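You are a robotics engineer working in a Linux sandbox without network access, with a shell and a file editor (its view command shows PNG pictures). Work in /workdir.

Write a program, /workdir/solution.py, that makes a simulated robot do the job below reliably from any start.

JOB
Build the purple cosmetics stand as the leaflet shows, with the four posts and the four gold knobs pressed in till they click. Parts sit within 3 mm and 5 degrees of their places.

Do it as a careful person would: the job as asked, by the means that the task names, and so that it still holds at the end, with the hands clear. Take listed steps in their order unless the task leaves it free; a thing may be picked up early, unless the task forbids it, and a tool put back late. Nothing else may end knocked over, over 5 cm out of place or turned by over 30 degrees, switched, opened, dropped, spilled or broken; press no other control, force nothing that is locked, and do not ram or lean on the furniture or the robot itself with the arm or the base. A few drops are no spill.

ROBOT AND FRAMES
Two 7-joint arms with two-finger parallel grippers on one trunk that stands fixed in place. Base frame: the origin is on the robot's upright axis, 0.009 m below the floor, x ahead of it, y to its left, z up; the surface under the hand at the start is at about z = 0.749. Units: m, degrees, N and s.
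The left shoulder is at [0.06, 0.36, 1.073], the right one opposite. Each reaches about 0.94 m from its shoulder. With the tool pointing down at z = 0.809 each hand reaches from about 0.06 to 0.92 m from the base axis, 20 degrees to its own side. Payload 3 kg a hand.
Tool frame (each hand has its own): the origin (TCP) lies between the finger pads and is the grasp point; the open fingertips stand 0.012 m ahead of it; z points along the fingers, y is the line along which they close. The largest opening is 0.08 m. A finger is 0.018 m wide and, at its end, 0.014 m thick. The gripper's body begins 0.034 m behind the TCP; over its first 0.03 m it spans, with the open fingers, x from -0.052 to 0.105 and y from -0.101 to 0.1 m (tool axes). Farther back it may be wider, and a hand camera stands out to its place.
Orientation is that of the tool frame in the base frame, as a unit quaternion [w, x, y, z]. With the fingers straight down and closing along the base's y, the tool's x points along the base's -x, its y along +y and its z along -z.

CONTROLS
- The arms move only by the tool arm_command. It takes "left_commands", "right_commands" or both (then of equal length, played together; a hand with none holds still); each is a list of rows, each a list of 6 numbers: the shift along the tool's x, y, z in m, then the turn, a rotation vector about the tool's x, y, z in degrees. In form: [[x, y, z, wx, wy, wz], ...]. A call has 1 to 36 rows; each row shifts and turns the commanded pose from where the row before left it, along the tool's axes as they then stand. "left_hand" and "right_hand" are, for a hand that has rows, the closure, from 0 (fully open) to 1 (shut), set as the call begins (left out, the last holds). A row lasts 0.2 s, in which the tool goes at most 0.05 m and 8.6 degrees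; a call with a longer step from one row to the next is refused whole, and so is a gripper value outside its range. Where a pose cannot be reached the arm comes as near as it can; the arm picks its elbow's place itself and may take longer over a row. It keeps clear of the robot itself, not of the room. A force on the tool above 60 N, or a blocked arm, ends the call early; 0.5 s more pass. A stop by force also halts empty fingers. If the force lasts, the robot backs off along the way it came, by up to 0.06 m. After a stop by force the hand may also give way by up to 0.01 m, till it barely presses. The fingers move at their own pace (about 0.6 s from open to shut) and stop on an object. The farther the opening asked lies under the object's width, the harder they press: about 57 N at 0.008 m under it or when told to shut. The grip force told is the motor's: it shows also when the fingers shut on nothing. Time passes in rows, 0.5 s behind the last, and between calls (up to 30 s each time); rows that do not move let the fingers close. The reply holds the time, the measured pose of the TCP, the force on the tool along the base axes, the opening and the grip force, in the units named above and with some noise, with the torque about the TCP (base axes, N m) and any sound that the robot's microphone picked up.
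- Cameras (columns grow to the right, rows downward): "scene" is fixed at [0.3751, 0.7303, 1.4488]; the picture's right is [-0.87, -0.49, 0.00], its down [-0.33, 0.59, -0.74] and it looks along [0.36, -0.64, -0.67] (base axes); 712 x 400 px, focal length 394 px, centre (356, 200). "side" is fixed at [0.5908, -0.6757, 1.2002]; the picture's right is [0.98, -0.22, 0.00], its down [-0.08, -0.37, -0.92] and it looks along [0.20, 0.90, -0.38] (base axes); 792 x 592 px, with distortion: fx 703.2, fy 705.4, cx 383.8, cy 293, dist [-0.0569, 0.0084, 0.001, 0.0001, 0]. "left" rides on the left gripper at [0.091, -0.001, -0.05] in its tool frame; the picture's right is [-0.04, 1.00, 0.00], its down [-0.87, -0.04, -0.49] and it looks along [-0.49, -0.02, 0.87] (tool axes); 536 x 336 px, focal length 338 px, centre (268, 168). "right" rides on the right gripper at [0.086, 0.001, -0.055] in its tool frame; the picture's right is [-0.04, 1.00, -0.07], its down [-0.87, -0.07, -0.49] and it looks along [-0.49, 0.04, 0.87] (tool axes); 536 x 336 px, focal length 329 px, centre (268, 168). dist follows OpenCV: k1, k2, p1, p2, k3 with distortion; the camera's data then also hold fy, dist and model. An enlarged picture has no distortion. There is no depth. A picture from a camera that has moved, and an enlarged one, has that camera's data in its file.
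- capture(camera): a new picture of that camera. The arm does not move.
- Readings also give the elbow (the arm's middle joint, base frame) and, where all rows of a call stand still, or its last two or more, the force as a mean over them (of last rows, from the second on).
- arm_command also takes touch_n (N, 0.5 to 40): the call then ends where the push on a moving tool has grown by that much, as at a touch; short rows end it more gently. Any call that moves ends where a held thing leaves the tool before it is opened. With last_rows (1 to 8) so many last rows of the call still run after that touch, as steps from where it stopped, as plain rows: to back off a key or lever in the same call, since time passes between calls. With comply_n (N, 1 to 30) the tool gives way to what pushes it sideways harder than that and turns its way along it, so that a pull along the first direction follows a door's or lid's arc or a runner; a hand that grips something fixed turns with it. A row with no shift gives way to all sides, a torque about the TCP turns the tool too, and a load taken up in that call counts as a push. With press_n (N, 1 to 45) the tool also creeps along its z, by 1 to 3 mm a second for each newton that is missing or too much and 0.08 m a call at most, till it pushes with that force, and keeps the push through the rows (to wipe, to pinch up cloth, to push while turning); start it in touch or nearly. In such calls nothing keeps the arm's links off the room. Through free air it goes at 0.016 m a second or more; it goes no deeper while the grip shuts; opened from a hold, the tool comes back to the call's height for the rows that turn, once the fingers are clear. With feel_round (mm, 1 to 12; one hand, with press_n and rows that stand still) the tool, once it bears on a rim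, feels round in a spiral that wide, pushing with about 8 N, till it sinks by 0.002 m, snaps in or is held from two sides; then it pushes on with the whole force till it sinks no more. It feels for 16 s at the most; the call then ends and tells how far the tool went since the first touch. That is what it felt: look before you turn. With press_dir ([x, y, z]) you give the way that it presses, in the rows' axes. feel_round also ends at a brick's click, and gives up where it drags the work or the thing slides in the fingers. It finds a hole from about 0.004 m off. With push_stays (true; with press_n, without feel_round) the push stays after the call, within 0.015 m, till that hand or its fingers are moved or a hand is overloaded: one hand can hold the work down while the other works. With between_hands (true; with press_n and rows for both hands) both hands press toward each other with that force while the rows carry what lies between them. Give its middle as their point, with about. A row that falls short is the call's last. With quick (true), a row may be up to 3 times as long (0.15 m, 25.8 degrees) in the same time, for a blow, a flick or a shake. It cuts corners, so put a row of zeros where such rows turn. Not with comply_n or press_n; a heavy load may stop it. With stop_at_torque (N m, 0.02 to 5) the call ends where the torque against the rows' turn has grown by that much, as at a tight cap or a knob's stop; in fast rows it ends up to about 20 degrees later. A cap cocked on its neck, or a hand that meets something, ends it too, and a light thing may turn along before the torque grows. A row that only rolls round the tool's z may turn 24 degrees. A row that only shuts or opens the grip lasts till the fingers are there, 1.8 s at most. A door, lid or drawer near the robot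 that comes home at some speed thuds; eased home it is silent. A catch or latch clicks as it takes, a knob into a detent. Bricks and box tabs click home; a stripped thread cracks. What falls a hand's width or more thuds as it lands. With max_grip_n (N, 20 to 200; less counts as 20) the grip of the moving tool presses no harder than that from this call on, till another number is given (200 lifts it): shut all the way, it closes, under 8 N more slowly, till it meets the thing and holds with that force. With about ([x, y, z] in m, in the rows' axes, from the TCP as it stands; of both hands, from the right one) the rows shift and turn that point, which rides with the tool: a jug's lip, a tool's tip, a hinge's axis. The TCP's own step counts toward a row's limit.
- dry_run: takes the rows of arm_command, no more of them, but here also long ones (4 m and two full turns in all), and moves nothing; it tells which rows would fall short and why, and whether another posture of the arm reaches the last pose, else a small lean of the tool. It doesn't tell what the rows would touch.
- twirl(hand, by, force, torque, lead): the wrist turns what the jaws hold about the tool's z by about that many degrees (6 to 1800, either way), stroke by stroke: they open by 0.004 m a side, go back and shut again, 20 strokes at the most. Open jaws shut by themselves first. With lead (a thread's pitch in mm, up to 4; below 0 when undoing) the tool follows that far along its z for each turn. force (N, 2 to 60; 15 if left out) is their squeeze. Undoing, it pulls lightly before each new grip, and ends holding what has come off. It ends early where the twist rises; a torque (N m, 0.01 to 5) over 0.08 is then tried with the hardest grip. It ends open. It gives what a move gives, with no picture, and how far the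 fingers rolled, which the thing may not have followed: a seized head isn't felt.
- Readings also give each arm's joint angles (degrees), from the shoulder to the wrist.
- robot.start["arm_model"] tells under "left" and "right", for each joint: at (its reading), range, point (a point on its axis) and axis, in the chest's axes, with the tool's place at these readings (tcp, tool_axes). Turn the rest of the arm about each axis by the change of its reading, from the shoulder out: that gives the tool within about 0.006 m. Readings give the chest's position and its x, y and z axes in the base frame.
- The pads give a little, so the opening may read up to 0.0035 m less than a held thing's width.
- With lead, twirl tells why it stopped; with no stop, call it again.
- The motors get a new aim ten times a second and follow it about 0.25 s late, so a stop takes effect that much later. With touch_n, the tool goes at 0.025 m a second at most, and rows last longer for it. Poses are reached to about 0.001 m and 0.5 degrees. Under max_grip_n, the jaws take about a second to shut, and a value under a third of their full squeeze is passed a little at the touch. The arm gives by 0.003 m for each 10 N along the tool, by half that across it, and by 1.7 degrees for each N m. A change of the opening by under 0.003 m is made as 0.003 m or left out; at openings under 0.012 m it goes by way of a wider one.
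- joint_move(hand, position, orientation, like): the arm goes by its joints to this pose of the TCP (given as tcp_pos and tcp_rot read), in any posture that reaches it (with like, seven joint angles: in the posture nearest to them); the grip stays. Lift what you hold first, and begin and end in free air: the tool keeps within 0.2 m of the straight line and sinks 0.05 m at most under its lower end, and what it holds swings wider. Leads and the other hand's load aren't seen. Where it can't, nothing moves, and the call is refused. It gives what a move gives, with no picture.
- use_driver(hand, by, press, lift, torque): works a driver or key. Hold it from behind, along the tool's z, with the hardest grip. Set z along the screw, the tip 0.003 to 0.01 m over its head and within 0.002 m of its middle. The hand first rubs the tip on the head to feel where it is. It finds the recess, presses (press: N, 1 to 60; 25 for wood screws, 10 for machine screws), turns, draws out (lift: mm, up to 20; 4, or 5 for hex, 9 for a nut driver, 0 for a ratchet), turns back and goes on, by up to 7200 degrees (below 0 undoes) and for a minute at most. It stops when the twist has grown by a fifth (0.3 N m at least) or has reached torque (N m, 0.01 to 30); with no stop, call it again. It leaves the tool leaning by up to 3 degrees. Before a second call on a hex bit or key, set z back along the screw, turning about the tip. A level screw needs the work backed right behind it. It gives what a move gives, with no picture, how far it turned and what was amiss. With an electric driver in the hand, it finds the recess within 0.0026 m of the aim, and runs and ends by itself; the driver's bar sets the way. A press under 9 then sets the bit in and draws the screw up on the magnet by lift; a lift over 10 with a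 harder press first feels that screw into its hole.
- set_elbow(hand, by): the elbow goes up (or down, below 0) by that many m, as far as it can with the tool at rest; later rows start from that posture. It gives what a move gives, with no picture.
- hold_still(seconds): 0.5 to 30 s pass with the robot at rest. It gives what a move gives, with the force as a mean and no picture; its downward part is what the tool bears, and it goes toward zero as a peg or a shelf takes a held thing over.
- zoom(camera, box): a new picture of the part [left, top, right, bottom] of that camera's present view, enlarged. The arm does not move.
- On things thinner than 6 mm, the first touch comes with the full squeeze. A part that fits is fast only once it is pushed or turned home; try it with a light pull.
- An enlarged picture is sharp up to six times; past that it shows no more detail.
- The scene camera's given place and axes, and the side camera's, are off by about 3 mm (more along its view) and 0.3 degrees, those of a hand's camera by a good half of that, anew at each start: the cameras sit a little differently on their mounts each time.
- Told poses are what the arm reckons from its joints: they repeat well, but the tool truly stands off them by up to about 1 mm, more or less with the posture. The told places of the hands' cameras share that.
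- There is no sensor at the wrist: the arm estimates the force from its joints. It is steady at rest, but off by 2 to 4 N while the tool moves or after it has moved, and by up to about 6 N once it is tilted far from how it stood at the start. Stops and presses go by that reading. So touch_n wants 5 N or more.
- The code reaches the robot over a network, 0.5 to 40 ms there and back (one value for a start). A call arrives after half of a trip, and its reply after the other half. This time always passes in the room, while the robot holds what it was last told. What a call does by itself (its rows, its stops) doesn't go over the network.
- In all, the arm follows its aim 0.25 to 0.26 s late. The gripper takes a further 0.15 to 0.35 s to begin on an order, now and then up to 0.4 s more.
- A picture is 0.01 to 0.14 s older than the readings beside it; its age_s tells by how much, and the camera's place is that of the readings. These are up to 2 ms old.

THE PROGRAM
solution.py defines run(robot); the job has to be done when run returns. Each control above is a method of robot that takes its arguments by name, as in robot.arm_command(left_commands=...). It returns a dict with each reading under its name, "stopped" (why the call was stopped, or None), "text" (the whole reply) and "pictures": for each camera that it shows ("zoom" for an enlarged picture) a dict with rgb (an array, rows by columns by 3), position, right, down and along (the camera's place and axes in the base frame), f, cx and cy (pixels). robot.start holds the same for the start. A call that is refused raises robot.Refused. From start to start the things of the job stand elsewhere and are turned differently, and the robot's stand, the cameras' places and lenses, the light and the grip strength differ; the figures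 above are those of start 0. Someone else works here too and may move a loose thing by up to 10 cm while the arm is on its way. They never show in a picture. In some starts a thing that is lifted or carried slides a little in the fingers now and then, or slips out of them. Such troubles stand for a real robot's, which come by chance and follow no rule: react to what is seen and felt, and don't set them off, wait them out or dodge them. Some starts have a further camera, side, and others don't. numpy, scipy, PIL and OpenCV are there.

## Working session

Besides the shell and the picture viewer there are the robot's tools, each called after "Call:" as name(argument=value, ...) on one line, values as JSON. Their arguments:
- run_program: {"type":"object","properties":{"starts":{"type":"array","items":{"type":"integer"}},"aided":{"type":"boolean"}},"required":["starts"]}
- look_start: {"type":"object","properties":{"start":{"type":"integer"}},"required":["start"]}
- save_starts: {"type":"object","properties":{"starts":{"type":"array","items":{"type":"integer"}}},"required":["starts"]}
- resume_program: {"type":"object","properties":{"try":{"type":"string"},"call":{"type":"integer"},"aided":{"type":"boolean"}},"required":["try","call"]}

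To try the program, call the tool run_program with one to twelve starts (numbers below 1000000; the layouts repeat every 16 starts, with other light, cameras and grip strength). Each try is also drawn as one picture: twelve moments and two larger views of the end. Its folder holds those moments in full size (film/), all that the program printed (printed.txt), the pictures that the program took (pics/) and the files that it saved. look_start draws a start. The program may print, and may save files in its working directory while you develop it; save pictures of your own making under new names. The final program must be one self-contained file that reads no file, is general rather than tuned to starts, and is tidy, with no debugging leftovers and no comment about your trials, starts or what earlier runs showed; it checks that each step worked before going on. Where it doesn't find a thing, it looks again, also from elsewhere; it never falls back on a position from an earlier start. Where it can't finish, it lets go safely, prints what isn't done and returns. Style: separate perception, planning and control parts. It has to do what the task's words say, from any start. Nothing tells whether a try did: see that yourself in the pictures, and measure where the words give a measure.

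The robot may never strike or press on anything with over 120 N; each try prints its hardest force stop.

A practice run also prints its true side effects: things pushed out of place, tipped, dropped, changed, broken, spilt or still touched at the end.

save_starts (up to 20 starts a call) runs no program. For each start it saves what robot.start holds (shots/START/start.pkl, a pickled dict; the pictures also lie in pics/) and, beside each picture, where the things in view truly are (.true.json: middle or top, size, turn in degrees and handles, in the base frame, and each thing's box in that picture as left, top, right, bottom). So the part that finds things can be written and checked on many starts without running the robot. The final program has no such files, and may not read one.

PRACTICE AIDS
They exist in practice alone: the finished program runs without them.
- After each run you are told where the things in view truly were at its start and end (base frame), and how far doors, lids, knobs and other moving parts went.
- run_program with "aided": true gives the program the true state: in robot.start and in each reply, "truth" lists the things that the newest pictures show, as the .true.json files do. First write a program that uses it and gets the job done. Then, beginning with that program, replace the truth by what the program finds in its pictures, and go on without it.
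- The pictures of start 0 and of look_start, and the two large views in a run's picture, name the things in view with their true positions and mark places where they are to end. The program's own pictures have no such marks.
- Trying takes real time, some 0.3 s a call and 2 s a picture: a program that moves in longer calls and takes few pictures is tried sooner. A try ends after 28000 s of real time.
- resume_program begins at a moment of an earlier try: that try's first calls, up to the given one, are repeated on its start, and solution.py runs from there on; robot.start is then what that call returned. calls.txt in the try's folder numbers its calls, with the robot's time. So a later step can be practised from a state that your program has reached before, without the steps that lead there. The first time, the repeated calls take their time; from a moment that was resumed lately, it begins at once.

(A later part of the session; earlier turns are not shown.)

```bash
                    return self.set_down(arm, pose) if goal.seat is None else self.insert(arm, pose, goal.seat)
        raise Setback(f"there is nowhere to put the {arm.load.shape.name}")

    def set_down(self, arm, pose):
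        if arm.lower(shift(-0.001 * Z) @ pose) > 0.02:
            raise Setback(f"something is in the way of the {arm.load.shape.name}")
        part = arm.load.moved(pose)
        if part.shape is BOTTOM:
            self.scene.bottom = part
        else:
            self.scene.loose.append(part)
        self.release(arm)
        self.survey()

    def line_up(self, arm, home, seat):
        """Steers the held part over its seat by sight. Returns the tool's pose with the part all the way in."""
        for _ in range(4):
            part = arm.load.moved(arm.pose)
            stand, around = self.view_seat(arm, seat, part)
            self.follow_stand(stand.body, seat)
            fit = fit_in_hand(part, arm.pose, stand.views, [stand.body, *around])
            if fit.quality < SEEN:
                self.transfer.goals = []
                raise Setback(f"the {part.shape.name} is not to be made out in the hand")
            arm.load = part.moved(inverse(arm.pose) @ motion_between(part, fit.body.pose))
            seen_seat = shift((origin(stand.body.pose) - origin(self.base(seat).pose)) * Z) @ self.scene.seat(seat).pose
            home = motion_between(fit.body, seen_seat) @ arm.pose
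            if arm.off(shift(arm.height_over(home) * Z) @ home) < 0.006:
                return home
            if np.isinf(pose_costs(arm.kinematics, home[None], arm.opening, self.terrain(), arm.load)[0]):
                return None
            self.reach(arm, home)
        raise Setback(f"the {arm.load.shape.name} does not stay over its seat")

    def base(self, seat):
        return self.scene.seat(TOP_SEAT) if seat > TOP_SEAT else self.scene.bottom

    def follow_stand(self, base, seat):
        moved = self.scene.bottom.moved(base.pose @ inverse(self.base(seat).pose))
        self.scene.bottom = levelled(moved, self.scene.board)

    def insert(self, arm, pose, seat):
        shape = arm.load.shape
        home = self.line_up(arm, pose, seat)
        if home is None:
            return
        unloaded, clicks = arm.force(), self.link.clicks
        on_rim = {POST: 0.011, TOP: 0.034, KNOB: 0.0065}[shape]
        if arm.lower(home) > on_rim:
            arm.feel_for_hole()
            if arm.height_over(home) > on_rim and self.link.clicks == clicks:
                raise Setback(f"the {shape.name} does not go onto its seat")
        if shape is TOP:
            arm.press(unloaded, 25 if arm.height_over(home) > 0.002 else 4, origin(home)[2] - 0.006)
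        elif self.link.clicks == clicks:
            arm.press(unloaded, PRESS_N, origin(home)[2] - 0.012)
        self.scene.seated.add(seat)
        if self.link.clicks > clicks:
            self.scene.home.add(seat)
        self.release(arm)
        self.check_seat(arm, seat)

    def check_seat(self, arm, seat):
        """Sees that a part sits on its seat. The top shelf, which does not click, is home by that."""
        stand, around = self.view_seat(arm, seat, self.scene.seat(seat))
        expected = self.scene.seat(seat).moved(stand.body.pose @ inverse(self.base(seat).pose))
        self.follow_stand(stand.body, seat)
        fit = refine(expected, stand.views, freedom(tilt=2 * DEG, yaw=2 * DEG), 0.004, [stand.body, *around])
        if fit.quality < SEEN or norm(fit.body.centre - expected.centre) > 0.0025:
            raise Setback(f"the {expected.shape.name} does not look seated")
        if seat == TOP_SEAT:
            self.scene.home.add(seat)

    def press_home(self, seat):
        """Presses a part that is on its seat, but not all the way in, with the fingertips."""
        plan = fingertip_pose(self.arms, self.scene, seat)
        if not plan:
            raise Setback(f"no hand reaches the {SEATS[seat][0].name} on its seat")
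        arm, pose = plan
        arm.open_to(0)
        self.reach(arm, shift(0.03 * Z) @ pose)
        unloaded, clicks = arm.force(), self.link.clicks
        arm.lower(pose)
        if self.link.clicks == clicks:
            arm.press(unloaded, PRESS_N if seat != TOP_SEAT else 20, origin(pose)[2] - 0.005)
        is_down = abs(arm.height_over(pose)) < 0.002
        self.rise(arm)
        self.silent_presses[seat] += 1
        if self.link.clicks > clicks or (is_down and self.silent_presses[seat] >= 2):
            self.scene.home.add(seat)
        self.check_seat(arm, seat)

    # -- the leaflet's steps

    def prepare_site(self):
        """Step 1: the bottom shelf lies flat on the board, in reach, with room to take the knobs around it."""
        scene = self.scene
        if self.site is None or norm(origin(self.site - scene.bottom.pose)) > 0.008:
            sites = building_sites(self.arms, scene)
            transfer = None
            if sites and not np.allclose(sites[0].pose, scene.bottom.pose, atol=1e-3):
                transfer = plan_transfer(self.arms, scene, scene.bottom, sites[:12] + sites[12::20])
            if transfer:
                site = best_pose(transfer.arm, as_held(scene.bottom, transfer.hold), transfer.hold.opening,
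                                 transfer.goals, terrain_of(scene, scene.bottom))[2]
            self.site = site.pose if transfer else scene.bottom.pose
        else:
            transfer = None
        built = replace(scene, bottom=replace(scene.bottom, pose=self.site), seated=set(range(len(SEATS))), loose=[])
        for knob in knobs_in_the_way(self.arms, scene, self.site):
            relay = plan_relay(self.arms, scene, self.inspect(knob), [], built.bodies())
            if relay:
                return self.fetch(relay)
        if transfer:
            return self.fetch(replace(transfer, goals=[site]))
        self.site_ready = True

    def fetch_next(self):
        """Takes the loose part of the present step that is easiest to bring to a seat."""
        scene, goals = self.scene, seat_goals(self.scene)
        shape = SEATS[goals[0].seat][0]
        parts = sorted((body for body in scene.loose if body.shape is shape),
                       key=lambda body: body.tilt + min(norm(arm.kinematics.shoulder - body.centre) for arm in self.arms))
        if not parts:
            raise Setback(f"a {shape.name} is not to be found")
        for part in parts:
            if part.shape.round and (part.shape is KNOB or part.tilt > 0):
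                part = self.inspect(part)
            transfer = plan_transfer(self.arms, scene, part, goals) or plan_relay(self.arms, scene, part, goals)
            if transfer:
                return self.fetch(transfer)
        raise Setback(f"no hand can take a {shape.name} as it lies")

    def step(self):
        holder = next((arm for arm in self.arms if arm.load), None)
        unpressed = [seat for seat in self.scene.due() if seat in self.scene.seated]
        if holder:
            self.deliver(holder)
        elif not self.site_ready:
            self.prepare_site()
        elif unpressed:
            self.press_home(unpressed[0])
        else:
            self.fetch_next()

    def back_off(self):
        for arm in self.arms:
            if not arm.load and arm.reading("grasp_force") > 5:
                arm.open_to(arm.opening + 0.01)
            self.rise(arm)

    def build(self):
        in_doubt, setbacks = True, 0
        for _ in range(120):
            try:
                if in_doubt:
                    self.back_off()
                    self.survey()
                    in_doubt = False
                if not self.scene.due():
                    break
                self.step()
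            except Setback as setback:
                print(f"Setback: {setback}.")
                in_doubt, setbacks = True, setbacks + 1
                if setbacks > 6:
                    break
        for arm in self.arms:
            self.park(arm)
        print("Not done:", self.scene.due())


def run(robot):
    Builder(robot).build()
E
python - <<'E'
p='/workdir/src/c_find.py'; s=open(p).read()
s+='''

def fit_closely(part, views, others):
    """Fits a loose post or knob in close views, whichever way round it lies."""
    part, _ = search(part, views, cube(0.009, 0.003), 0.003, others)
    if part.shape is KNOB:
        return knob_attitude(part, views, others)
    along = span(0.02, 0.002)[:, None] * part.axis
    both_ways = [search(body, views, along, 0.002, others)[0]
                 for body in turned_about_centre(part, np.outer([0, np.pi], part.pose[:3, 1]))]
    return max((refine(body, views, freedom(), 0.004, others) for body in both_ways), key=lambda fit: fit.quality)


def seen_in_depth(points, views, others):
    """Whether two of the views show a good share of the points from well apart."""
    rays = [unit(view.eye - points.mean(0)) for view in views if view.shows(points, others).mean() > 0.25]
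    return any(norm(a - b) > 0.45 for a, b in product(rays, rays))


def has_colour(body, views, others):
    inner = body.centre + 0.6 * (body.skin - body.centre)
    values = [sample(view.likeness(body.shape.colour), view.project(inner[view.shows(inner, others)])) for view in views]
    return np.median(np.concatenate(values + [[0]])) > 0.3


def levelled(shelf, board):
    """A shelf that nearly lies flat on the board, exactly so."""
    if shelf.tilt > 1.5 * DEG or abs(origin(shelf.pose)[2] - top_of(board)) > 0.004:
        return shelf
    return replace(shelf, pose=shift([*origin(shelf.pose)[:2], top_of(board)]) @ turn(Z, bearing(shelf.pose[:3, 0])))


def find_stand(views, last, held):
    """The scene with only the shelves, and what has clicked home, in it; None without the bottom shelf."""
    board, level = last.board, top_of(last.board)
    storey = SEATS[TOP_SEAT][1] * board.scale
    wanted = [shape for shape in (BOTTOM, TOP) if shape not in held]
    shelves = find_shelves(views, [level + storey[2]], board.scale, 1) if len(last.home) >= TOP_SEAT else []
    if shelves and TOP in wanted and shelves[0].tilt < 8 * DEG:
        under = levelled(replace(shelves[0], pose=shift([*shelves[0].centre[:2], level])
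                                 @ turn(Z, bearing(shelves[0].pose[:3, 0]))), board)
        named = {BOTTOM: under, TOP: shelves[0]}
    else:
        shelves += find_shelves(views, [level], board.scale, len(wanted) - len(shelves))
        named = dict(zip(wanted, name_shelves(shelves, views) if len(shelves) == 2 else shelves))
    if BOTTOM in wanted and BOTTOM not in named:
        return None
    for shape, shelf in named.items():
        others = [other for other in named.values() if other is not shelf]
        named[shape] = levelled(refine(Body(shape, shelf.pose, board.scale), views, freedom(), 0.005, others).body, board)
    scene = Scene(board, named.get(BOTTOM), [named[TOP]] if TOP in named else [], set(last.home), set(last.home))
    if scene.bottom and last.bottom and scene.bottom.pose[:3, 0] @ last.bottom.pose[:3, 0] < 0:
        scene.bottom = replace(scene.bottom, pose=scene.bottom.pose @ turn(Z, np.pi))
    if scene.bottom and scene.loose and len(last.home) >= TOP_SEAT:
        off = named[TOP].centre - scene.seat(TOP_SEAT).centre
        if TOP_SEAT in scene.home or (norm(off[:2]) < 0.005 and abs(off[2]) < 0.034):
            scene.loose, scene.seated = [], scene.seated | {TOP_SEAT}
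    return scene


def find_scene(views, last, held):
    """The scene anew. Of the last one it keeps the board and which parts are home. held: the shapes in the hands."""
    scene = find_stand(views, last, held)
    if not scene:
        return None
    for seat in scene.due() if scene.bottom else ():
        if seat != TOP_SEAT:
            others = scene.bodies()
            part, _ = search(scene.seat(seat), views, np.arange(0, 0.014, 0.002)[:, None] * Z, 0.002, others)
            fit = refine(part, views, freedom(level=MM, tilt=2 * DEG), 0.003, others)
            if fit.quality > 0.4 and has_colour(fit.body, views, others):
                scene.seated.add(seat)
    missing = {shape: sum(s is shape and n not in scene.seated for n, (s, _) in enumerate(SEATS)) - held.count(shape)
               for shape in (POST, KNOB)}
    levels = [top_of(scene.board)] + [origin(scene.seat(TOP_SEAT).pose)[2] + 0.008 for _ in scene.seated & {TOP_SEAT}]
    if missing[POST] > 0:
        scene.loose += find_posts(views, scene.board, missing[POST], scene.bodies())
    if missing[KNOB] > 0:
        scene.loose += find_knobs(views, scene.board, levels, missing[KNOB], scene.bodies())
    return scene
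'''
open(p,'w').write(s)
p='/workdir/src/a_geometry.py'; s=open(p).read()
s=s.replace('''# The kit at its usual size''','''def motion_between(body, pose):
    """The least motion that takes the body to the pose, or to one in which it looks the same."""
    if body.shape.round:
        return shift(origin(pose)) @ turn(swing(body.axis, pose[:3, 2])) @ shift(-origin(body.pose))
    return pose @ turn(Z, np.pi * (pose[:3, 0] @ body.pose[:3, 0] < 0)) @ inverse(body.pose)


# The kit at its usual size''')
s=s.replace('''RINGS = Shape(''','''UNSEEN = Shape("the space that the parts may take up", boxes=[(-420, 420, -200, 170, 0, 175)])
RINGS = Shape(''')
open(p,'w').write(s)
p='/workdir/src/e_plan.py'; s=open(p).read()
s=s.replace('''def viewpoints(''','''def widened(points):
    return (thinned(points, 300)[:, None] + grid(*[[-0.014, 0.014]] * 3)).reshape(-1, 3)


def viewpoints(''')
old=s[s.index("def resting("):s.index("def building_sites")]
new='''RESTING_TILTS = {POST: (0, 90), KNOB: (0, 90, 116), BOTTOM: (0,), TOP: (0,)}


def resting_goals(arms, scene, part, tilts=None, keep_free=()):
    """Free poses for the part to lie in: best upright, else with its top toward the robot."""
    terrain, goals = terrain_of(scene, part).with_bodies(keep_free), []
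    for (cost, place), tilt in product(free_places(arms, scene, part, terrain), tilts or RESTING_TILTS[part.shape]):
        for away in [0.0] if part.shape.round and not tilt else span(np.pi, 30 * DEG)[1:]:
            lying = replace(part, pose=turn(Z, np.pi + away) @ turn(Y, tilt * DEG))
            lowest = lying.at(part.shape.surface(1.3 * MM))[:, 2].min()
            lying = lying.moved(shift(place - lying.centre * (1, 1, 0) - lowest * Z))
            if terrain.headroom(lying.skin, 0.008) > -MM:
                goals.append(Goal(lying.pose, cost + tilt / 45 + 0.4 * abs(away) * (tilt > 0)))
    return goals


def plan_relay(arms, scene, part, goals, keep_free=()):
    """A transfer that sets the part down where it can go on to the goals from, or at least lies better."""
    for tilt in RESTING_TILTS[part.shape]:
        stops = resting_goals(arms, scene, part, [tilt], keep_free) if tilt * DEG < part.tilt + 15 * DEG else []
        for _ in range(4):
            transfer = plan_transfer(arms, scene, part, stops)
            if not transfer:
                break
            moved = replace(part, pose=transfer.goal.pose)
            then = replace(scene, loose=[moved if body is part else body for body in scene.loose])
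            if not goals or tilt * DEG < part.tilt - 15 * DEG or plan_transfer(arms, then, moved, goals):
                return transfer
            stops = [stop for stop in stops if norm(origin(stop.pose - moved.pose)) > 0.02]
    return None


'''
s=s.replace(old,new)
s=s.replace('''def free_places(arms, scene, part, keep_free=()):
    """A few roomy places on the board for the part, as near to both arms as may be."""
    terrain = terrain_of(scene, part).with_bodies(keep_free)
''','''def free_places(arms, scene, part, terrain):
    """A few roomy places on the board for the part, as near to both arms as may be."""
''')
s=s.replace('''    """How a part is to be taken so that it can get to one of the goals."""''','''    """How a part is to be taken so that it can get to its goal."""''').replace("    goals: list\n","    goal: Goal\n")
s=s.replace('''            cost += hold.cost
            if cost < limit:
                cost += best_pose(arm, as_held(part, hold), hold.opening, goals, terrain)[0]
            if cost < limit:
                best, limit = Transfer(cost, arm, part, hold, grasp, goals), cost - 0.1
''','''            if hold.cost + cost < limit:
                more, _, goal = best_pose(arm, as_held(part, hold), hold.opening, goals, terrain)
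                if hold.cost + cost + more < limit:
                    best = Transfer(hold.cost + cost + more, arm, part, hold, grasp, goal)
                    limit = best.cost - 0.1
''')
open(p,'w').write(s)
p='/workdir/src/g_task.py'; s=open(p).read()
s=s.replace('''        for_seat = transfer.goals and transfer.goals[0].seat is not None
        for goals in (seat_goals(scene) if for_seat else transfer.goals, None):
''','''        planned = transfer.goal and ([transfer.goal] if transfer.goal.seat is None else seat_goals(scene))
        for goals in (planned, None):
''').replace("self.transfer.goals = []","self.transfer.goal = None")
s=s.replace('''            if transfer:
                site = best_pose(transfer.arm, as_held(scene.bottom, transfer.hold), transfer.hold.opening,
                                 transfer.goals, terrain_of(scene, scene.bottom))[2]
            self.site = site.pose if''','''            self.site = transfer.goal.pose if''').replace("self.fetch(replace(transfer, goals=[site]))","self.fetch(transfer)")
open(p,'w').write(s)
p='/workdir/src/f_control.py'; s=open(p).read()
s=s.replace("        self.mount_error = np.eye(4)\n","        self.mount_error, self.cast = np.eye(4), View.cast\n").replace('''np.array([picture["cx"], picture["cy"]]) - 0.5)''','''np.array([picture["cx"], picture["cy"]]) - 0.5, cast=self.cast)''')
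open(p,'w').write(s)
E
cat > /workdir/dev/rec.py <<'E'


# ---------------------------------------------------------------- development recorder
import pickle as _pk, time as _tm, traceback as _tb
np.set_printoptions(precision=4, suppress=True, linewidth=200)
_LOG = open('log.txt', 'w'); _EV = []; _DEPTH = [0]; _B = []; _N = [0]; _PIC = {}
DROPS = globals().get('DROPS', {})
def _say(*a):
    print('%4d %6.1f' % (_N[0], _B[0].link.readings['t'] if _B else 0), '  ' * _DEPTH[0], *a, file=_LOG, flush=True)
def _desc(x):
    if isinstance(x, Fit): return 'Fit(q%.2f n%s %s)' % (x.quality, [len(e.local) for e in x.edges], _desc(x.body))
    if isinstance(x, Body): return '%s@%s t%.1f a%.1f' % (x.shape.name, (x.centre * 1000).round(1).tolist(), x.tilt / DEG, bearing(x.axis if x.shape.round else x.pose[:3, 0]) / DEG)
    if isinstance(x, Arm): return x.side
    if isinstance(x, Transfer): return 'Transfer(c%.2f %s %s hold%s pitch%.0f op%.0f grasp %s goal %s seat %s)' % (x.cost, x.arm.side, _desc(x.part), (origin(x.hold.pose) * 1000).round(1).tolist(), lean_of(x.hold.pose) / DEG, x.hold.opening * 1000, _desc(x.grasp), (origin(x.goal.pose) * 1000).round().tolist(), x.goal.seat)
    if isinstance(x, Scene): return 'Scene(%s seated%s home%s\n' % (_desc(x.bottom), sorted(x.seated), sorted(x.home)) + ''.join(' ' * 24 + _desc(b) + '\n' for b in x.loose) + ' ' * 24 + ')'
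    if isinstance(x, np.ndarray) and x.shape == (4, 4): return 'P%s l%.1f y%.1f' % ((origin(x) * 1000).round(1).tolist(), lean_of(x) / DEG, bearing(-x[:3, 0]) / DEG)
    if isinstance(x, (float, np.floating)): return '%.4f' % x
    if isinstance(x, (int, bool, str, np.bool_)) or x is None: return str(x)
    return ''
def _pack(x):
    if isinstance(x, View):
        if id(x.rgb) not in _PIC: _PIC[id(x.rgb)] = (len(_PIC), x.rgb); cv2.imwrite('v%03d.png' % (len(_PIC) - 1), x.rgb[..., ::-1])
        return ('View', x.source, _PIC[id(x.rgb)][0], x.pose, x.f, x.middle, _pack(x.screens), x.cast)
    if isinstance(x, Shape): return ('Shape', x.name, round(x.boxes[1, 1, 0] * 2000) if x.name in ('hand', 'fingers') else 0)
    if isinstance(x, Body): return ('Body', _pack(x.shape), x.pose, x.scale)
    if isinstance(x, Scene): return ('Scene', _pack(x.board), _pack(x.bottom), _pack(x.loose), set(x.seated), set(x.home))
    if isinstance(x, Goal): return ('Goal', x.pose, x.cost, x.seat)
    if isinstance(x, Arm): return ('Arm', x.side, x.pose, x.opening, _pack(x.load), x.mount)
    if isinstance(x, (list, tuple)): return [_pack(y) for y in x]
    return x
def _wrap(owner, name, keep=False, enter=False):
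    f = owner[name] if isinstance(owner, dict) else getattr(owner, name)
    def g(*a, **k):
        tag = name
        if keep: _EV.append((name, _pack(a), {n: _pack(v) for n, v in k.items()})); tag = '#%d %s' % (len(_EV) - 1, name)
        args = ' '.join(filter(None, [_desc(x) for x in a if not isinstance(x, Scene)]))
        if enter: _say(tag, args)
        _DEPTH[0] += 1; t0 = _tm.process_time()
        try: r = f(*a, **k)
        finally: _DEPTH[0] -= 1
        if not enter: _say(tag, args, '->', _desc(r), '(%.1fs)' % (_tm.process_time() - t0))
        elif _desc(r) not in ('', 'None'): _say('  ->', _desc(r))
        return r
    owner.__setitem__(name, g) if isinstance(owner, dict) else setattr(owner, name, g)
for _n in 'find_scene track fit_in_hand fit_closely fit_on_seat plan_transfer plan_relay building_sites find_board'.split():
    if _n in globals(): _wrap(globals(), _n, keep=True)
for _n in 'survey inspect fetch deliver set_down line_up insert check_seat press_home prepare_site back_off look_at_load finish'.split():
    if hasattr(Builder, _n): _wrap(Builder, _n, enter=True)
_wrap(Builder, 'travel'); _wrap(Arm, 'lower'); _wrap(Arm, 'press', enter=True); _wrap(Arm, 'feel_for_hole')
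_call = Link.call
def _logged(self, name, **k):
    _N[0] += 1
    r = _call(self, name, **k)
    side = k.get('hand') or ('left' if 'left_commands' in k else 'right')
    extra = {a: (b[:70] if isinstance(b, str) else b) for a, b in r.items() if b is not None and (a in ('stopped', 'heard') or 'reach' in a or 'went' in a or 'clear' in a)}
    caller = [f.name for f in _tb.extract_stack()]
    if extra or 'press' in caller or 'max_grip_n' in k or name in ('set_elbow', 'joint_move'):
        R = self.readings
        _say('.', name, side, R[side + '_tcp_pos'], 'F', r.get(side + '_mean force', R[side + '_wrist_force']), 'w', R[side + '_gripper_width'], R[side + '_grasp_force'], R[side + '_joint angles'] if name != 'arm_command' else '', extra or '')
    return r
Link.call = _logged
_travel = Builder.travel; _COUNT = Counter()
def _dropping(self, arm, goal, *a, **k):
    if arm.load and id(self.transfer) not in _COUNT:
        _COUNT[id(self.transfer)] = self.transfer; name = arm.load.shape.name; _COUNT[name] += 1
        share = DROPS.get((name, _COUNT[name]))
        if share is not None:
            w = arm.kinematics.way(np.array([arm.pose, goal]))
            _travel(self, arm, tool_pose(w[0] + share * (w[1] - w[0]))); _say('TEST DROP')
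            arm.command([STILL] * 3, **{arm.side + '_hand': 0.5}); arm.grip()
    return _travel(self, arm, goal, *a, **k)
Builder.travel = _dropping
_print = print
def print(*a, **k):
    _print(*a, **k)
    if 'file' not in k: _say('PRINT', *a)
def run(robot):
    try:
        _B.append(Builder(robot)); _B[0].build()
    finally:
        _pk.dump(dict(events=_EV, start={k: v for k, v in robot.start.items() if k != 'pictures'}), open('events.pkl', 'wb'))
        _say('cpu', _tm.process_time())
E
cat > /workdir/dev/mk.sh <<'E'
#!/bin/bash
cd /workdir; (cat src/*.py; if [ -n "$1" ]; then echo "DROPS = $1"; fi; cat dev/rec.py) > solution.py; cd /tmp && python /workdir/solution.py && wc -l /workdir/src/*.py | tail -1; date
E
chmod +x /workdir/dev/mk.sh; /workdir/dev/mk.sh
```

```text
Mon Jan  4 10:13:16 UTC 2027Traceback (most recent call last):
  File "/workdir/solution.py", line 1973, in <module>
    _travel = Builder.travel; _COUNT = Counter()
                                       ^^^^^^^
NameError: name 'Counter' is not defined
```

Call:
run_program(starts=[12])

```text
start 12: the program crashed; ended at 0 s after 0 calls; force stops 0; side effects: none; picture: runs/015_start12/film.png
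truly, at the start (base frame, m): bottom shelf middle [0.681, -0.157, 0.779], turned -106.0 degrees; top shelf middle [0.749, 0.047, 0.779], turned -4.0 degrees; stand post middle [0.715, -0.365, 0.839], turned -140.0 degrees; stand post middle [0.796, -0.348, 0.839], turned -83.0 degrees; stand post middle [0.706, -0.409, 0.839], turned 83.0 degrees; stand post middle [0.8, -0.4, 0.839], turned 36.0 degrees; post knob middle [0.563, -0.269, 0.775], turned 41.0 degrees; post knob middle [0.843, -0.446, 0.775], turned -111.0 degrees; post knob middle [0.62, -0.376, 0.775], turned -65.0 degrees; post knob middle [0.528, -0.473, 0.761], turned 133.0 degrees; stand board middle [0.733, -0.175, 0.762], turned -97.0 degrees; perfume box middle [0.671, -0.747, 0.768], turned -144.0 degrees
truly, at the end (base frame, m): bottom shelf middle [0.681, -0.157, 0.779], turned -106.0 degrees; top shelf middle [0.749, 0.047, 0.779], turned -4.0 degrees; stand post middle [0.715, -0.365, 0.839], turned -140.0 degrees; stand post middle [0.796, -0.348, 0.839], turned -83.0 degrees; stand post middle [0.706, -0.409, 0.839], turned 83.0 degrees; stand post middle [0.8, -0.4, 0.839], turned 36.0 degrees; post knob middle [0.563, -0.269, 0.775], turned 41.0 degrees; post knob middle [0.843, -0.446, 0.775], turned -111.0 degrees; post knob middle [0.62, -0.376, 0.775], turned -65.0 degrees; post knob middle [0.528, -0.473, 0.761], turned 133.0 degrees; stand board middle [0.733, -0.175, 0.762], turned -97.0 degrees; perfume box middle [0.671, -0.747, 0.768], turned -144.0 degrees
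Traceback (most recent call last):
  File "solution.py", line 1973, in <module>
    _travel = Builder.travel; _COUNT = Counter()
                                       ^^^^^^^
NameError: name 'Counter' is not defined
```

```bash
cd /workdir && ls && wc -l src/*.py dev/*.py && cat src/a_geometry.py
```

```text
dev
pics
runs
shots
solution.py
src
start0
   331 src/a_geometry.py
   259 src/b_fit.py
   328 src/c_find.py
   161 src/d_motion.py
   245 src/e_plan.py
   203 src/f_control.py
   384 src/g_task.py
    52 dev/base0.py
    18 dev/c1.py
    34 dev/c2.py
    21 dev/c3.py
    36 dev/c4.py
    40 dev/e1.py
    32 dev/e2.py
    21 dev/e3.py
    27 dev/e4.py
    29 dev/e5.py
    18 dev/g1.py
    26 dev/g2.py
    18 dev/geo.py
    40 dev/lib.py
    15 dev/mont.py
    58 dev/p1.py
    82 dev/rec.py
    15 dev/t1.py
    13 dev/t2.py
    11 dev/t3.py
  2517 total
"""Builds the cosmetics stand: four posts into the dark shelf, the light shelf on them, four knobs on top.

Geometry    poses, and solid models of the parts and of the hand
Perception  finds those models in the pictures and fits them to the edges there
Planning    chooses arms, grasps, viewpoints, places and paths that are in reach and clear
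Control     moves the arms, grips, presses and takes pictures
Task        the leaflet's steps, each checked and tried again if it went wrong

Lengths are in metres, except in the models' tables (mm). A pose is a 4 x 4 matrix in the base frame.
"""
from dataclasses import dataclass, field, replace
from functools import cached_property, lru_cache
from itertools import product

import cv2
import numpy as np
from scipy import ndimage
from scipy.linalg import block_diag
from scipy.spatial.transform import Rotation

# ======================================================================================================
# Geometry
# ======================================================================================================

MM = 0.001
DEG = np.pi / 180
X, Y, Z = np.eye(3)


def norm(v):
    return np.linalg.norm(v, axis=-1)


def unit(v):
    return v / np.maximum(norm(v), 1e-12)[..., None]


def heading(angle):
    """The level unit vector(s) at this angle from the x axis."""
    return np.stack([np.cos(angle), np.sin(angle), np.zeros_like(angle)], -1)


def bearing(v):
    return np.arctan2(v[..., 1], v[..., 0])


def wrap(angle):
    return (angle + np.pi) % (2 * np.pi) - np.pi


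def grid(*axes):
    return np.stack(np.meshgrid(*axes, indexing="ij"), -1).reshape(-1, len(axes)).astype(float)


def span(half, step):
    n = int(half / step + 1e-6)
    return np.arange(-n, n + 1) * step


def shift(v):
    v = np.asarray(v, float)
    pose = np.tile(np.eye(4), v.shape[:-1] + (1, 1))
    pose[..., :3, 3] = v
    return pose


def turn(axis, angle=1.0):
    """Pose(s) turned by the rotation vector axis * angle."""
    v = np.asarray(angle, float)[..., None] * axis
    pose = np.tile(np.eye(4), v.shape[:-1] + (1, 1))
    pose[..., :3, :3] = Rotation.from_rotvec(v.reshape(-1, 3)).as_matrix().reshape(v.shape[:-1] + (3, 3))
    return pose


def rotvec(pose):
    return Rotation.from_matrix(pose[..., :3, :3]).as_rotvec()


def swing(a, b):
    """The shortest rotation vector that takes unit vector a to b."""
    axis = np.cross(a, b)
    return unit(axis) * np.arctan2(norm(axis), np.sum(a * b, -1))[..., None]


def about(point, pose):
    return shift(point) @ pose @ shift(-point)


def inverse(pose):
    return np.linalg.inv(pose)


def origin(pose):
    return pose[..., :3, 3]


def apply(pose, points):
    """Points through one pose, or (n, 3) points through each of many."""
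    moved = np.asarray(points) @ np.swapaxes(pose[..., :3, :3], -1, -2)
    return moved + (origin(pose) if pose.ndim == 2 else origin(pose)[..., None, :])


def line(a, b, spacing):
    n = max(1, int(round(norm(b - a) / spacing)))
    return a + (np.arange(n)[:, None] + 0.5) / n * (b - a)


def spokes(radius, spacing):
    n = max(8, int(2 * np.pi * radius / spacing))
    return heading(np.arange(n) * 2 * np.pi / n)


def segment_distance(a, b, points):
    """Distances (m, n) from m segments a-b to n points."""
    along, offset = (b - a)[:, None], points - a[:, None]
    t = np.clip(np.sum(offset * along, -1) / np.sum(along * along, -1), 0, 1)
    return norm(offset - t[..., None] * along)


class Shape:
    """A solid made of boxes and of turned pieces whose axes run along z.

    turned: (x, y, [(radius, z), ...] from the foot up);  boxes: (x0, x1, y0, y1, z0, z1);
    holes: (x, y, (radius, z) of the mouth, (radius, z) where the bore begins).
    """

    def __init__(self, name, colour=None, turned=(), boxes=(), holes=()):
        self.name, self.colour = name, colour
        self.boxes = np.reshape(boxes, (-1, 3, 2)) * MM
        self.rims = np.reshape([(x, y, *p) for x, y, profile in turned for p in profile], (-1, 4)) * MM
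        self.cones = np.reshape([(x, y, *a, *b) for x, y, profile in turned
                                 for a, b in zip(profile, profile[1:]) if b[1] > a[1]], (-1, 6)) * MM
        self.holes = np.reshape([(x, y, *mouth, *bore) for x, y, mouth, bore in holes], (-1, 6)) * MM

    @lru_cache(maxsize=None)
    def surface(self, spacing):
        """Points all over the surface."""
        points = []
        for a, b in zip(self.rims, self.rims[1:]):
            if np.all(a[:2] == b[:2]):
                points += [(x, y, z) + r * spokes(r, spacing)
                           for x, y, r, z in np.linspace(a, b, int(norm(b - a) / spacing) + 2)]
        for box in self.boxes:
            ticks = [np.linspace(a, b, int((b - a) / spacing) + 2) for a, b in box]
            points += [grid(*ticks[:k], box[k], *ticks[k + 1:]) for k in range(3)]
        return np.unique(np.concatenate(points), axis=0)

    @property
    def skin(self):
        return self.surface(9 * MM)

    @property
    def round(self):
        return not len(self.boxes)

    @cached_property
    def middle(self):
        return Z * (self.skin[:, 2].min() + self.skin[:, 2].max()) / 2

    def distance(self, points):
        """About how far points lie outside the solid (below 0: inside)."""
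        x, y, z = np.moveaxis(points, -1, 0)
        gaps = [[np.abs(v - (a + b) / 2) - (b - a) / 2 for v, (a, b) in zip((x, y, z), box.tolist())]
                for box in self.boxes]
        gaps += [[np.hypot(x - cx, y - cy) - max(r0, r1), np.abs(z - (z0 + z1) / 2) - (z1 - z0) / 2]
                 for cx, cy, r0, z0, r1, z1 in self.cones.tolist()]
        return np.min([np.sqrt(sum(np.maximum(g, 0) ** 2 for g in gap)) + np.minimum(np.max(gap, 0), 0)
                       for gap in gaps], 0)

    def blocks(self, eye, points, slack=0.08 * MM):
        """Whether the solid, shrunk by slack, lies between the eye and each point."""
        ray = points - eye
        ray = np.where(np.abs(ray) < 1e-9, 1e-9, ray)[:, None]
        ends = [(self.boxes[..., k] + s - eye) / ray for k, s in enumerate((slack, -slack))]
        in_box = np.maximum(np.minimum(*ends).max(-1), 0) < np.minimum(np.maximum(*ends).min(-1), 1)
        x, y, r0, z0, r1, z1 = self.cones.T
        dx, dy, dz = np.moveaxis(ray, -1, 0)
        ends = (z0 + slack - eye[2]) / dz, (z1 - slack - eye[2]) / dz
        first, last = np.maximum(np.minimum(*ends), 0), np.minimum(np.maximum(*ends), 1)
        slope = (r1 - r0) / (z1 - z0)
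        ex, ey, er = eye[0] - x, eye[1] - y, r0 - slack + slope * (eye[2] - z0)
        a, b = dx ** 2 + dy ** 2 - (slope * dz) ** 2, ex * dx + ey * dy - er * slope * dz
        nearest = np.clip(-b / np.where(np.abs(a) < 1e-12, 1e-12, a), first, last)
        depth = np.min([a * t * t + 2 * b * t for t in (first, nearest, last)], 0) + ex ** 2 + ey ** 2 - er ** 2
        return in_box.any(1) | ((first < last) & (depth < 0)).any(1)

    def edges(self, eye, spacing, with_boxes):
        """Points and tangents of the edges and outlines that face the eye, hidden ones too."""
        pieces = []
        for x, y, r, z in np.concatenate([self.rims, self.holes[:, :4]]):
            out = spokes(r, spacing)
            pieces.append(((x, y, z) + r * out, np.cross(Z, out)))
        for x, y, mouth, level, r, z in self.holes:
            out = spokes(r, spacing)
            ray = eye - (x, y, z) - r * out
            through = norm((r * out + ray * (level - z) / ray[:, 2:])[:, :2]) < mouth - 0.5 * MM
            if z != level:
                pieces.append(((x, y, z) + r * out[through], np.cross(Z, out[through])))
        segments = []
        for x, y, r0, z0, r1, z1 in self.cones:
            to_eye = eye - (x, y, z0)
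            cosine = (r0 + (r1 - r0) / (z1 - z0) * to_eye[2]) / max(norm(to_eye[:2]), 1e-9)
            if abs(cosine) < 1:
                for out in heading(bearing(to_eye) + np.arccos(cosine) * np.array([-1, 1])):
                    segments.append(((x, y, z0) + r0 * out, (x, y, z1) + r1 * out))
        for box in self.boxes if with_boxes else ():
            corners = grid(*box)
            segments += [(corners[i], corners[i + k]) for i in range(8) for k in (2, 4)
                         if not i & k and norm(corners[i + k] - corners[i]) > 0.03]
        for a, b in segments:
            points = line(a, b, spacing)
            pieces.append((points, np.tile(unit(b - a), (len(points), 1))))
        return [np.concatenate(column) for column in zip(*pieces)]


@dataclass(eq=False)
class Body:
    """A shape at a pose and size."""
    shape: Shape
    pose: np.ndarray
    scale: float = 1.0

    def at(self, local):
        return apply(self.pose, np.asarray(local) * self.scale)

    def local(self, points):
        return (points - origin(self.pose)) @ self.pose[:3, :3] / self.scale

    def moved(self, motion):
        return replace(self, pose=motion @ self.pose)

    def blocks(self, eye, points, slack=0.08 * MM):
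        return self.shape.blocks(self.local(eye), self.local(points), slack)

    def distance(self, points):
        return self.shape.distance(self.local(points)) * self.scale

    @property
    def centre(self):
        return self.at(self.shape.middle)

    @property
    def axis(self):
        return self.pose[:3, 2]

    @property
    def tilt(self):
        return np.arccos(np.clip(self.axis[2], -1, 1))

    @property
    def skin(self):
        return self.at(self.shape.skin)


def motion_between(body, pose):
    """The least motion that takes the body to the pose, or to one in which it looks the same."""
    if body.shape.round:
        return shift(origin(pose)) @ turn(swing(body.axis, pose[:3, 2])) @ shift(-origin(body.pose))
    return pose @ turn(Z, np.pi * (pose[:3, 0] @ body.pose[:3, 0] < 0)) @ inverse(body.pose)


# The kit at its usual size; the size at hand is measured.
CORNERS = [(93.7, 55.8), (-93.7, 55.8), (-93.7, -55.8), (93.7, -55.8)]
POST_PROFILE = [(6, 0), (7, 1), (7, 16), (9, 16), (9, 106), (5.5, 106), (5.5, 146), (3.5, 148)]
KNOB_PROFILE = [(11, 0), (11, 16), (8.4, 21.3), (3, 24)]
SOCKET_PROFILE = [(12, 0), (12, 32)]
TRAY = [(-84, 84, 54, 58, 0, 27), (-84, 84, -58, -54, 0, 27), (92, 96, -46, 46, 0, 27),
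        (-96, -92, -46, 46, 0, 27), (-2, 2, -56, 56, 0, 27), (-92, 92, -54, 54, 0, 4)]

POST = Shape("post", "white", turned=[(0, 0, POST_PROFILE)])
KNOB = Shape("knob", "gold", turned=[(0, 0, KNOB_PROFILE)], holes=[(0, 0, (7.4, 0), (5.8, 1.5))])
BOTTOM = Shape("bottom shelf", "purple", [(x, y, SOCKET_PROFILE) for x, y in CORNERS], TRAY,
               [(x, y, (8.6, 32), (7.1, 30.5)) for x, y in CORNERS])
TOP = Shape("top shelf", "purple", [(x, y, SOCKET_PROFILE) for x, y in CORNERS], TRAY,
            [(x, y, (6, 32), (6, 32)) for x, y in CORNERS])
BOARD = Shape("board", "wood", boxes=[(-275, 275, -165, 165, 0, 14)])
UNSEEN = Shape("the space that the parts may take up", boxes=[(-420, 420, -200, 170, 0, 175)])
RINGS = Shape("the board's rings", turned=[(x, y, [(15, 14), (15, 26), (8, 26)]) for x in (160, 230) for y in (0, 80)])

# The gripper with its camera, in the tool frame. A finger: (half width, from, to outward of its pad, from, to in z).
FINGER = [(9, 0, 14, -8, 12), (10, 5, 21, -22, -8), (11, 0, 27, -36, -22)]
HAND_BOXES = [(-22, 22, -102, 102, -64, -32), (-32, 32, -104, 104, -128, -64), (-53, -20, -16, 16, -84, -38),
              (74, 108, -24, 24, -62, -40), (74, 120, -24, 24, -84, -54), (30, 80, -12, 12, -104, -66)]
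WRIST = (0, 0, [(48, -280), (48, -128)])


@lru_cache(maxsize=None)
def hand_shape(opening_mm, whole):
    boxes = [(-w, w, *sorted((s * (opening_mm / 2 + a), s * (opening_mm / 2 + b))), z0, z1)
             for w, a, b, z0, z1 in FINGER for s in (-1, 1)]
    return Shape("hand", boxes=boxes + HAND_BOXES, turned=[WRIST]) if whole else Shape("fingers", boxes=boxes)


def hand(pose, opening):
    return Body(hand_shape(round(opening / MM), True), pose)


def fingers(pose, opening):
    return Body(hand_shape(round(opening / MM), False), pose)


# The leaflet's order: each part's shape, and the place of its foot from the bottom shelf's.
SEATS = [(shape, np.array(place) * MM) for shape, places in (
    (POST, [(x, y, 16) for x, y in CORNERS]), (TOP, [(0, 0, 122)]), (KNOB, [(x, y, 154) for x, y in CORNERS]))
    for place in places]
TOP_SEAT = 4


@dataclass
class Scene:
    """What is known of the things on the table. A part in a hand is not among them."""
    board: Body
    bottom: Body
    loose: list = field(default_factory=list)
    seated: set = field(default_factory=set)        # the seats that have a part on them
    home: set = field(default_factory=set)          # those where it is all the way in

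    def seat(self, number):
        """The part of this seat as it is to end."""
        shape, place = SEATS[number]
        return Body(shape, self.bottom.pose @ shift(place * self.bottom.scale), self.bottom.scale)

    def bodies(self, *without):
        """All but the board itself, and but these bodies or seat numbers."""
        parts = [body for body in (self.bottom, *self.loose) if body and body not in without]
        return [replace(self.board, shape=RINGS), *parts, *[self.seat(n) for n in self.seated if n not in without]]

    def due(self):
        """The seats of the leaflet's present step that are not done."""
        undone = [n for n in range(len(SEATS)) if n not in self.home]
        return [n for n in undone if SEATS[n][0] is SEATS[undone[0]][0]]
```

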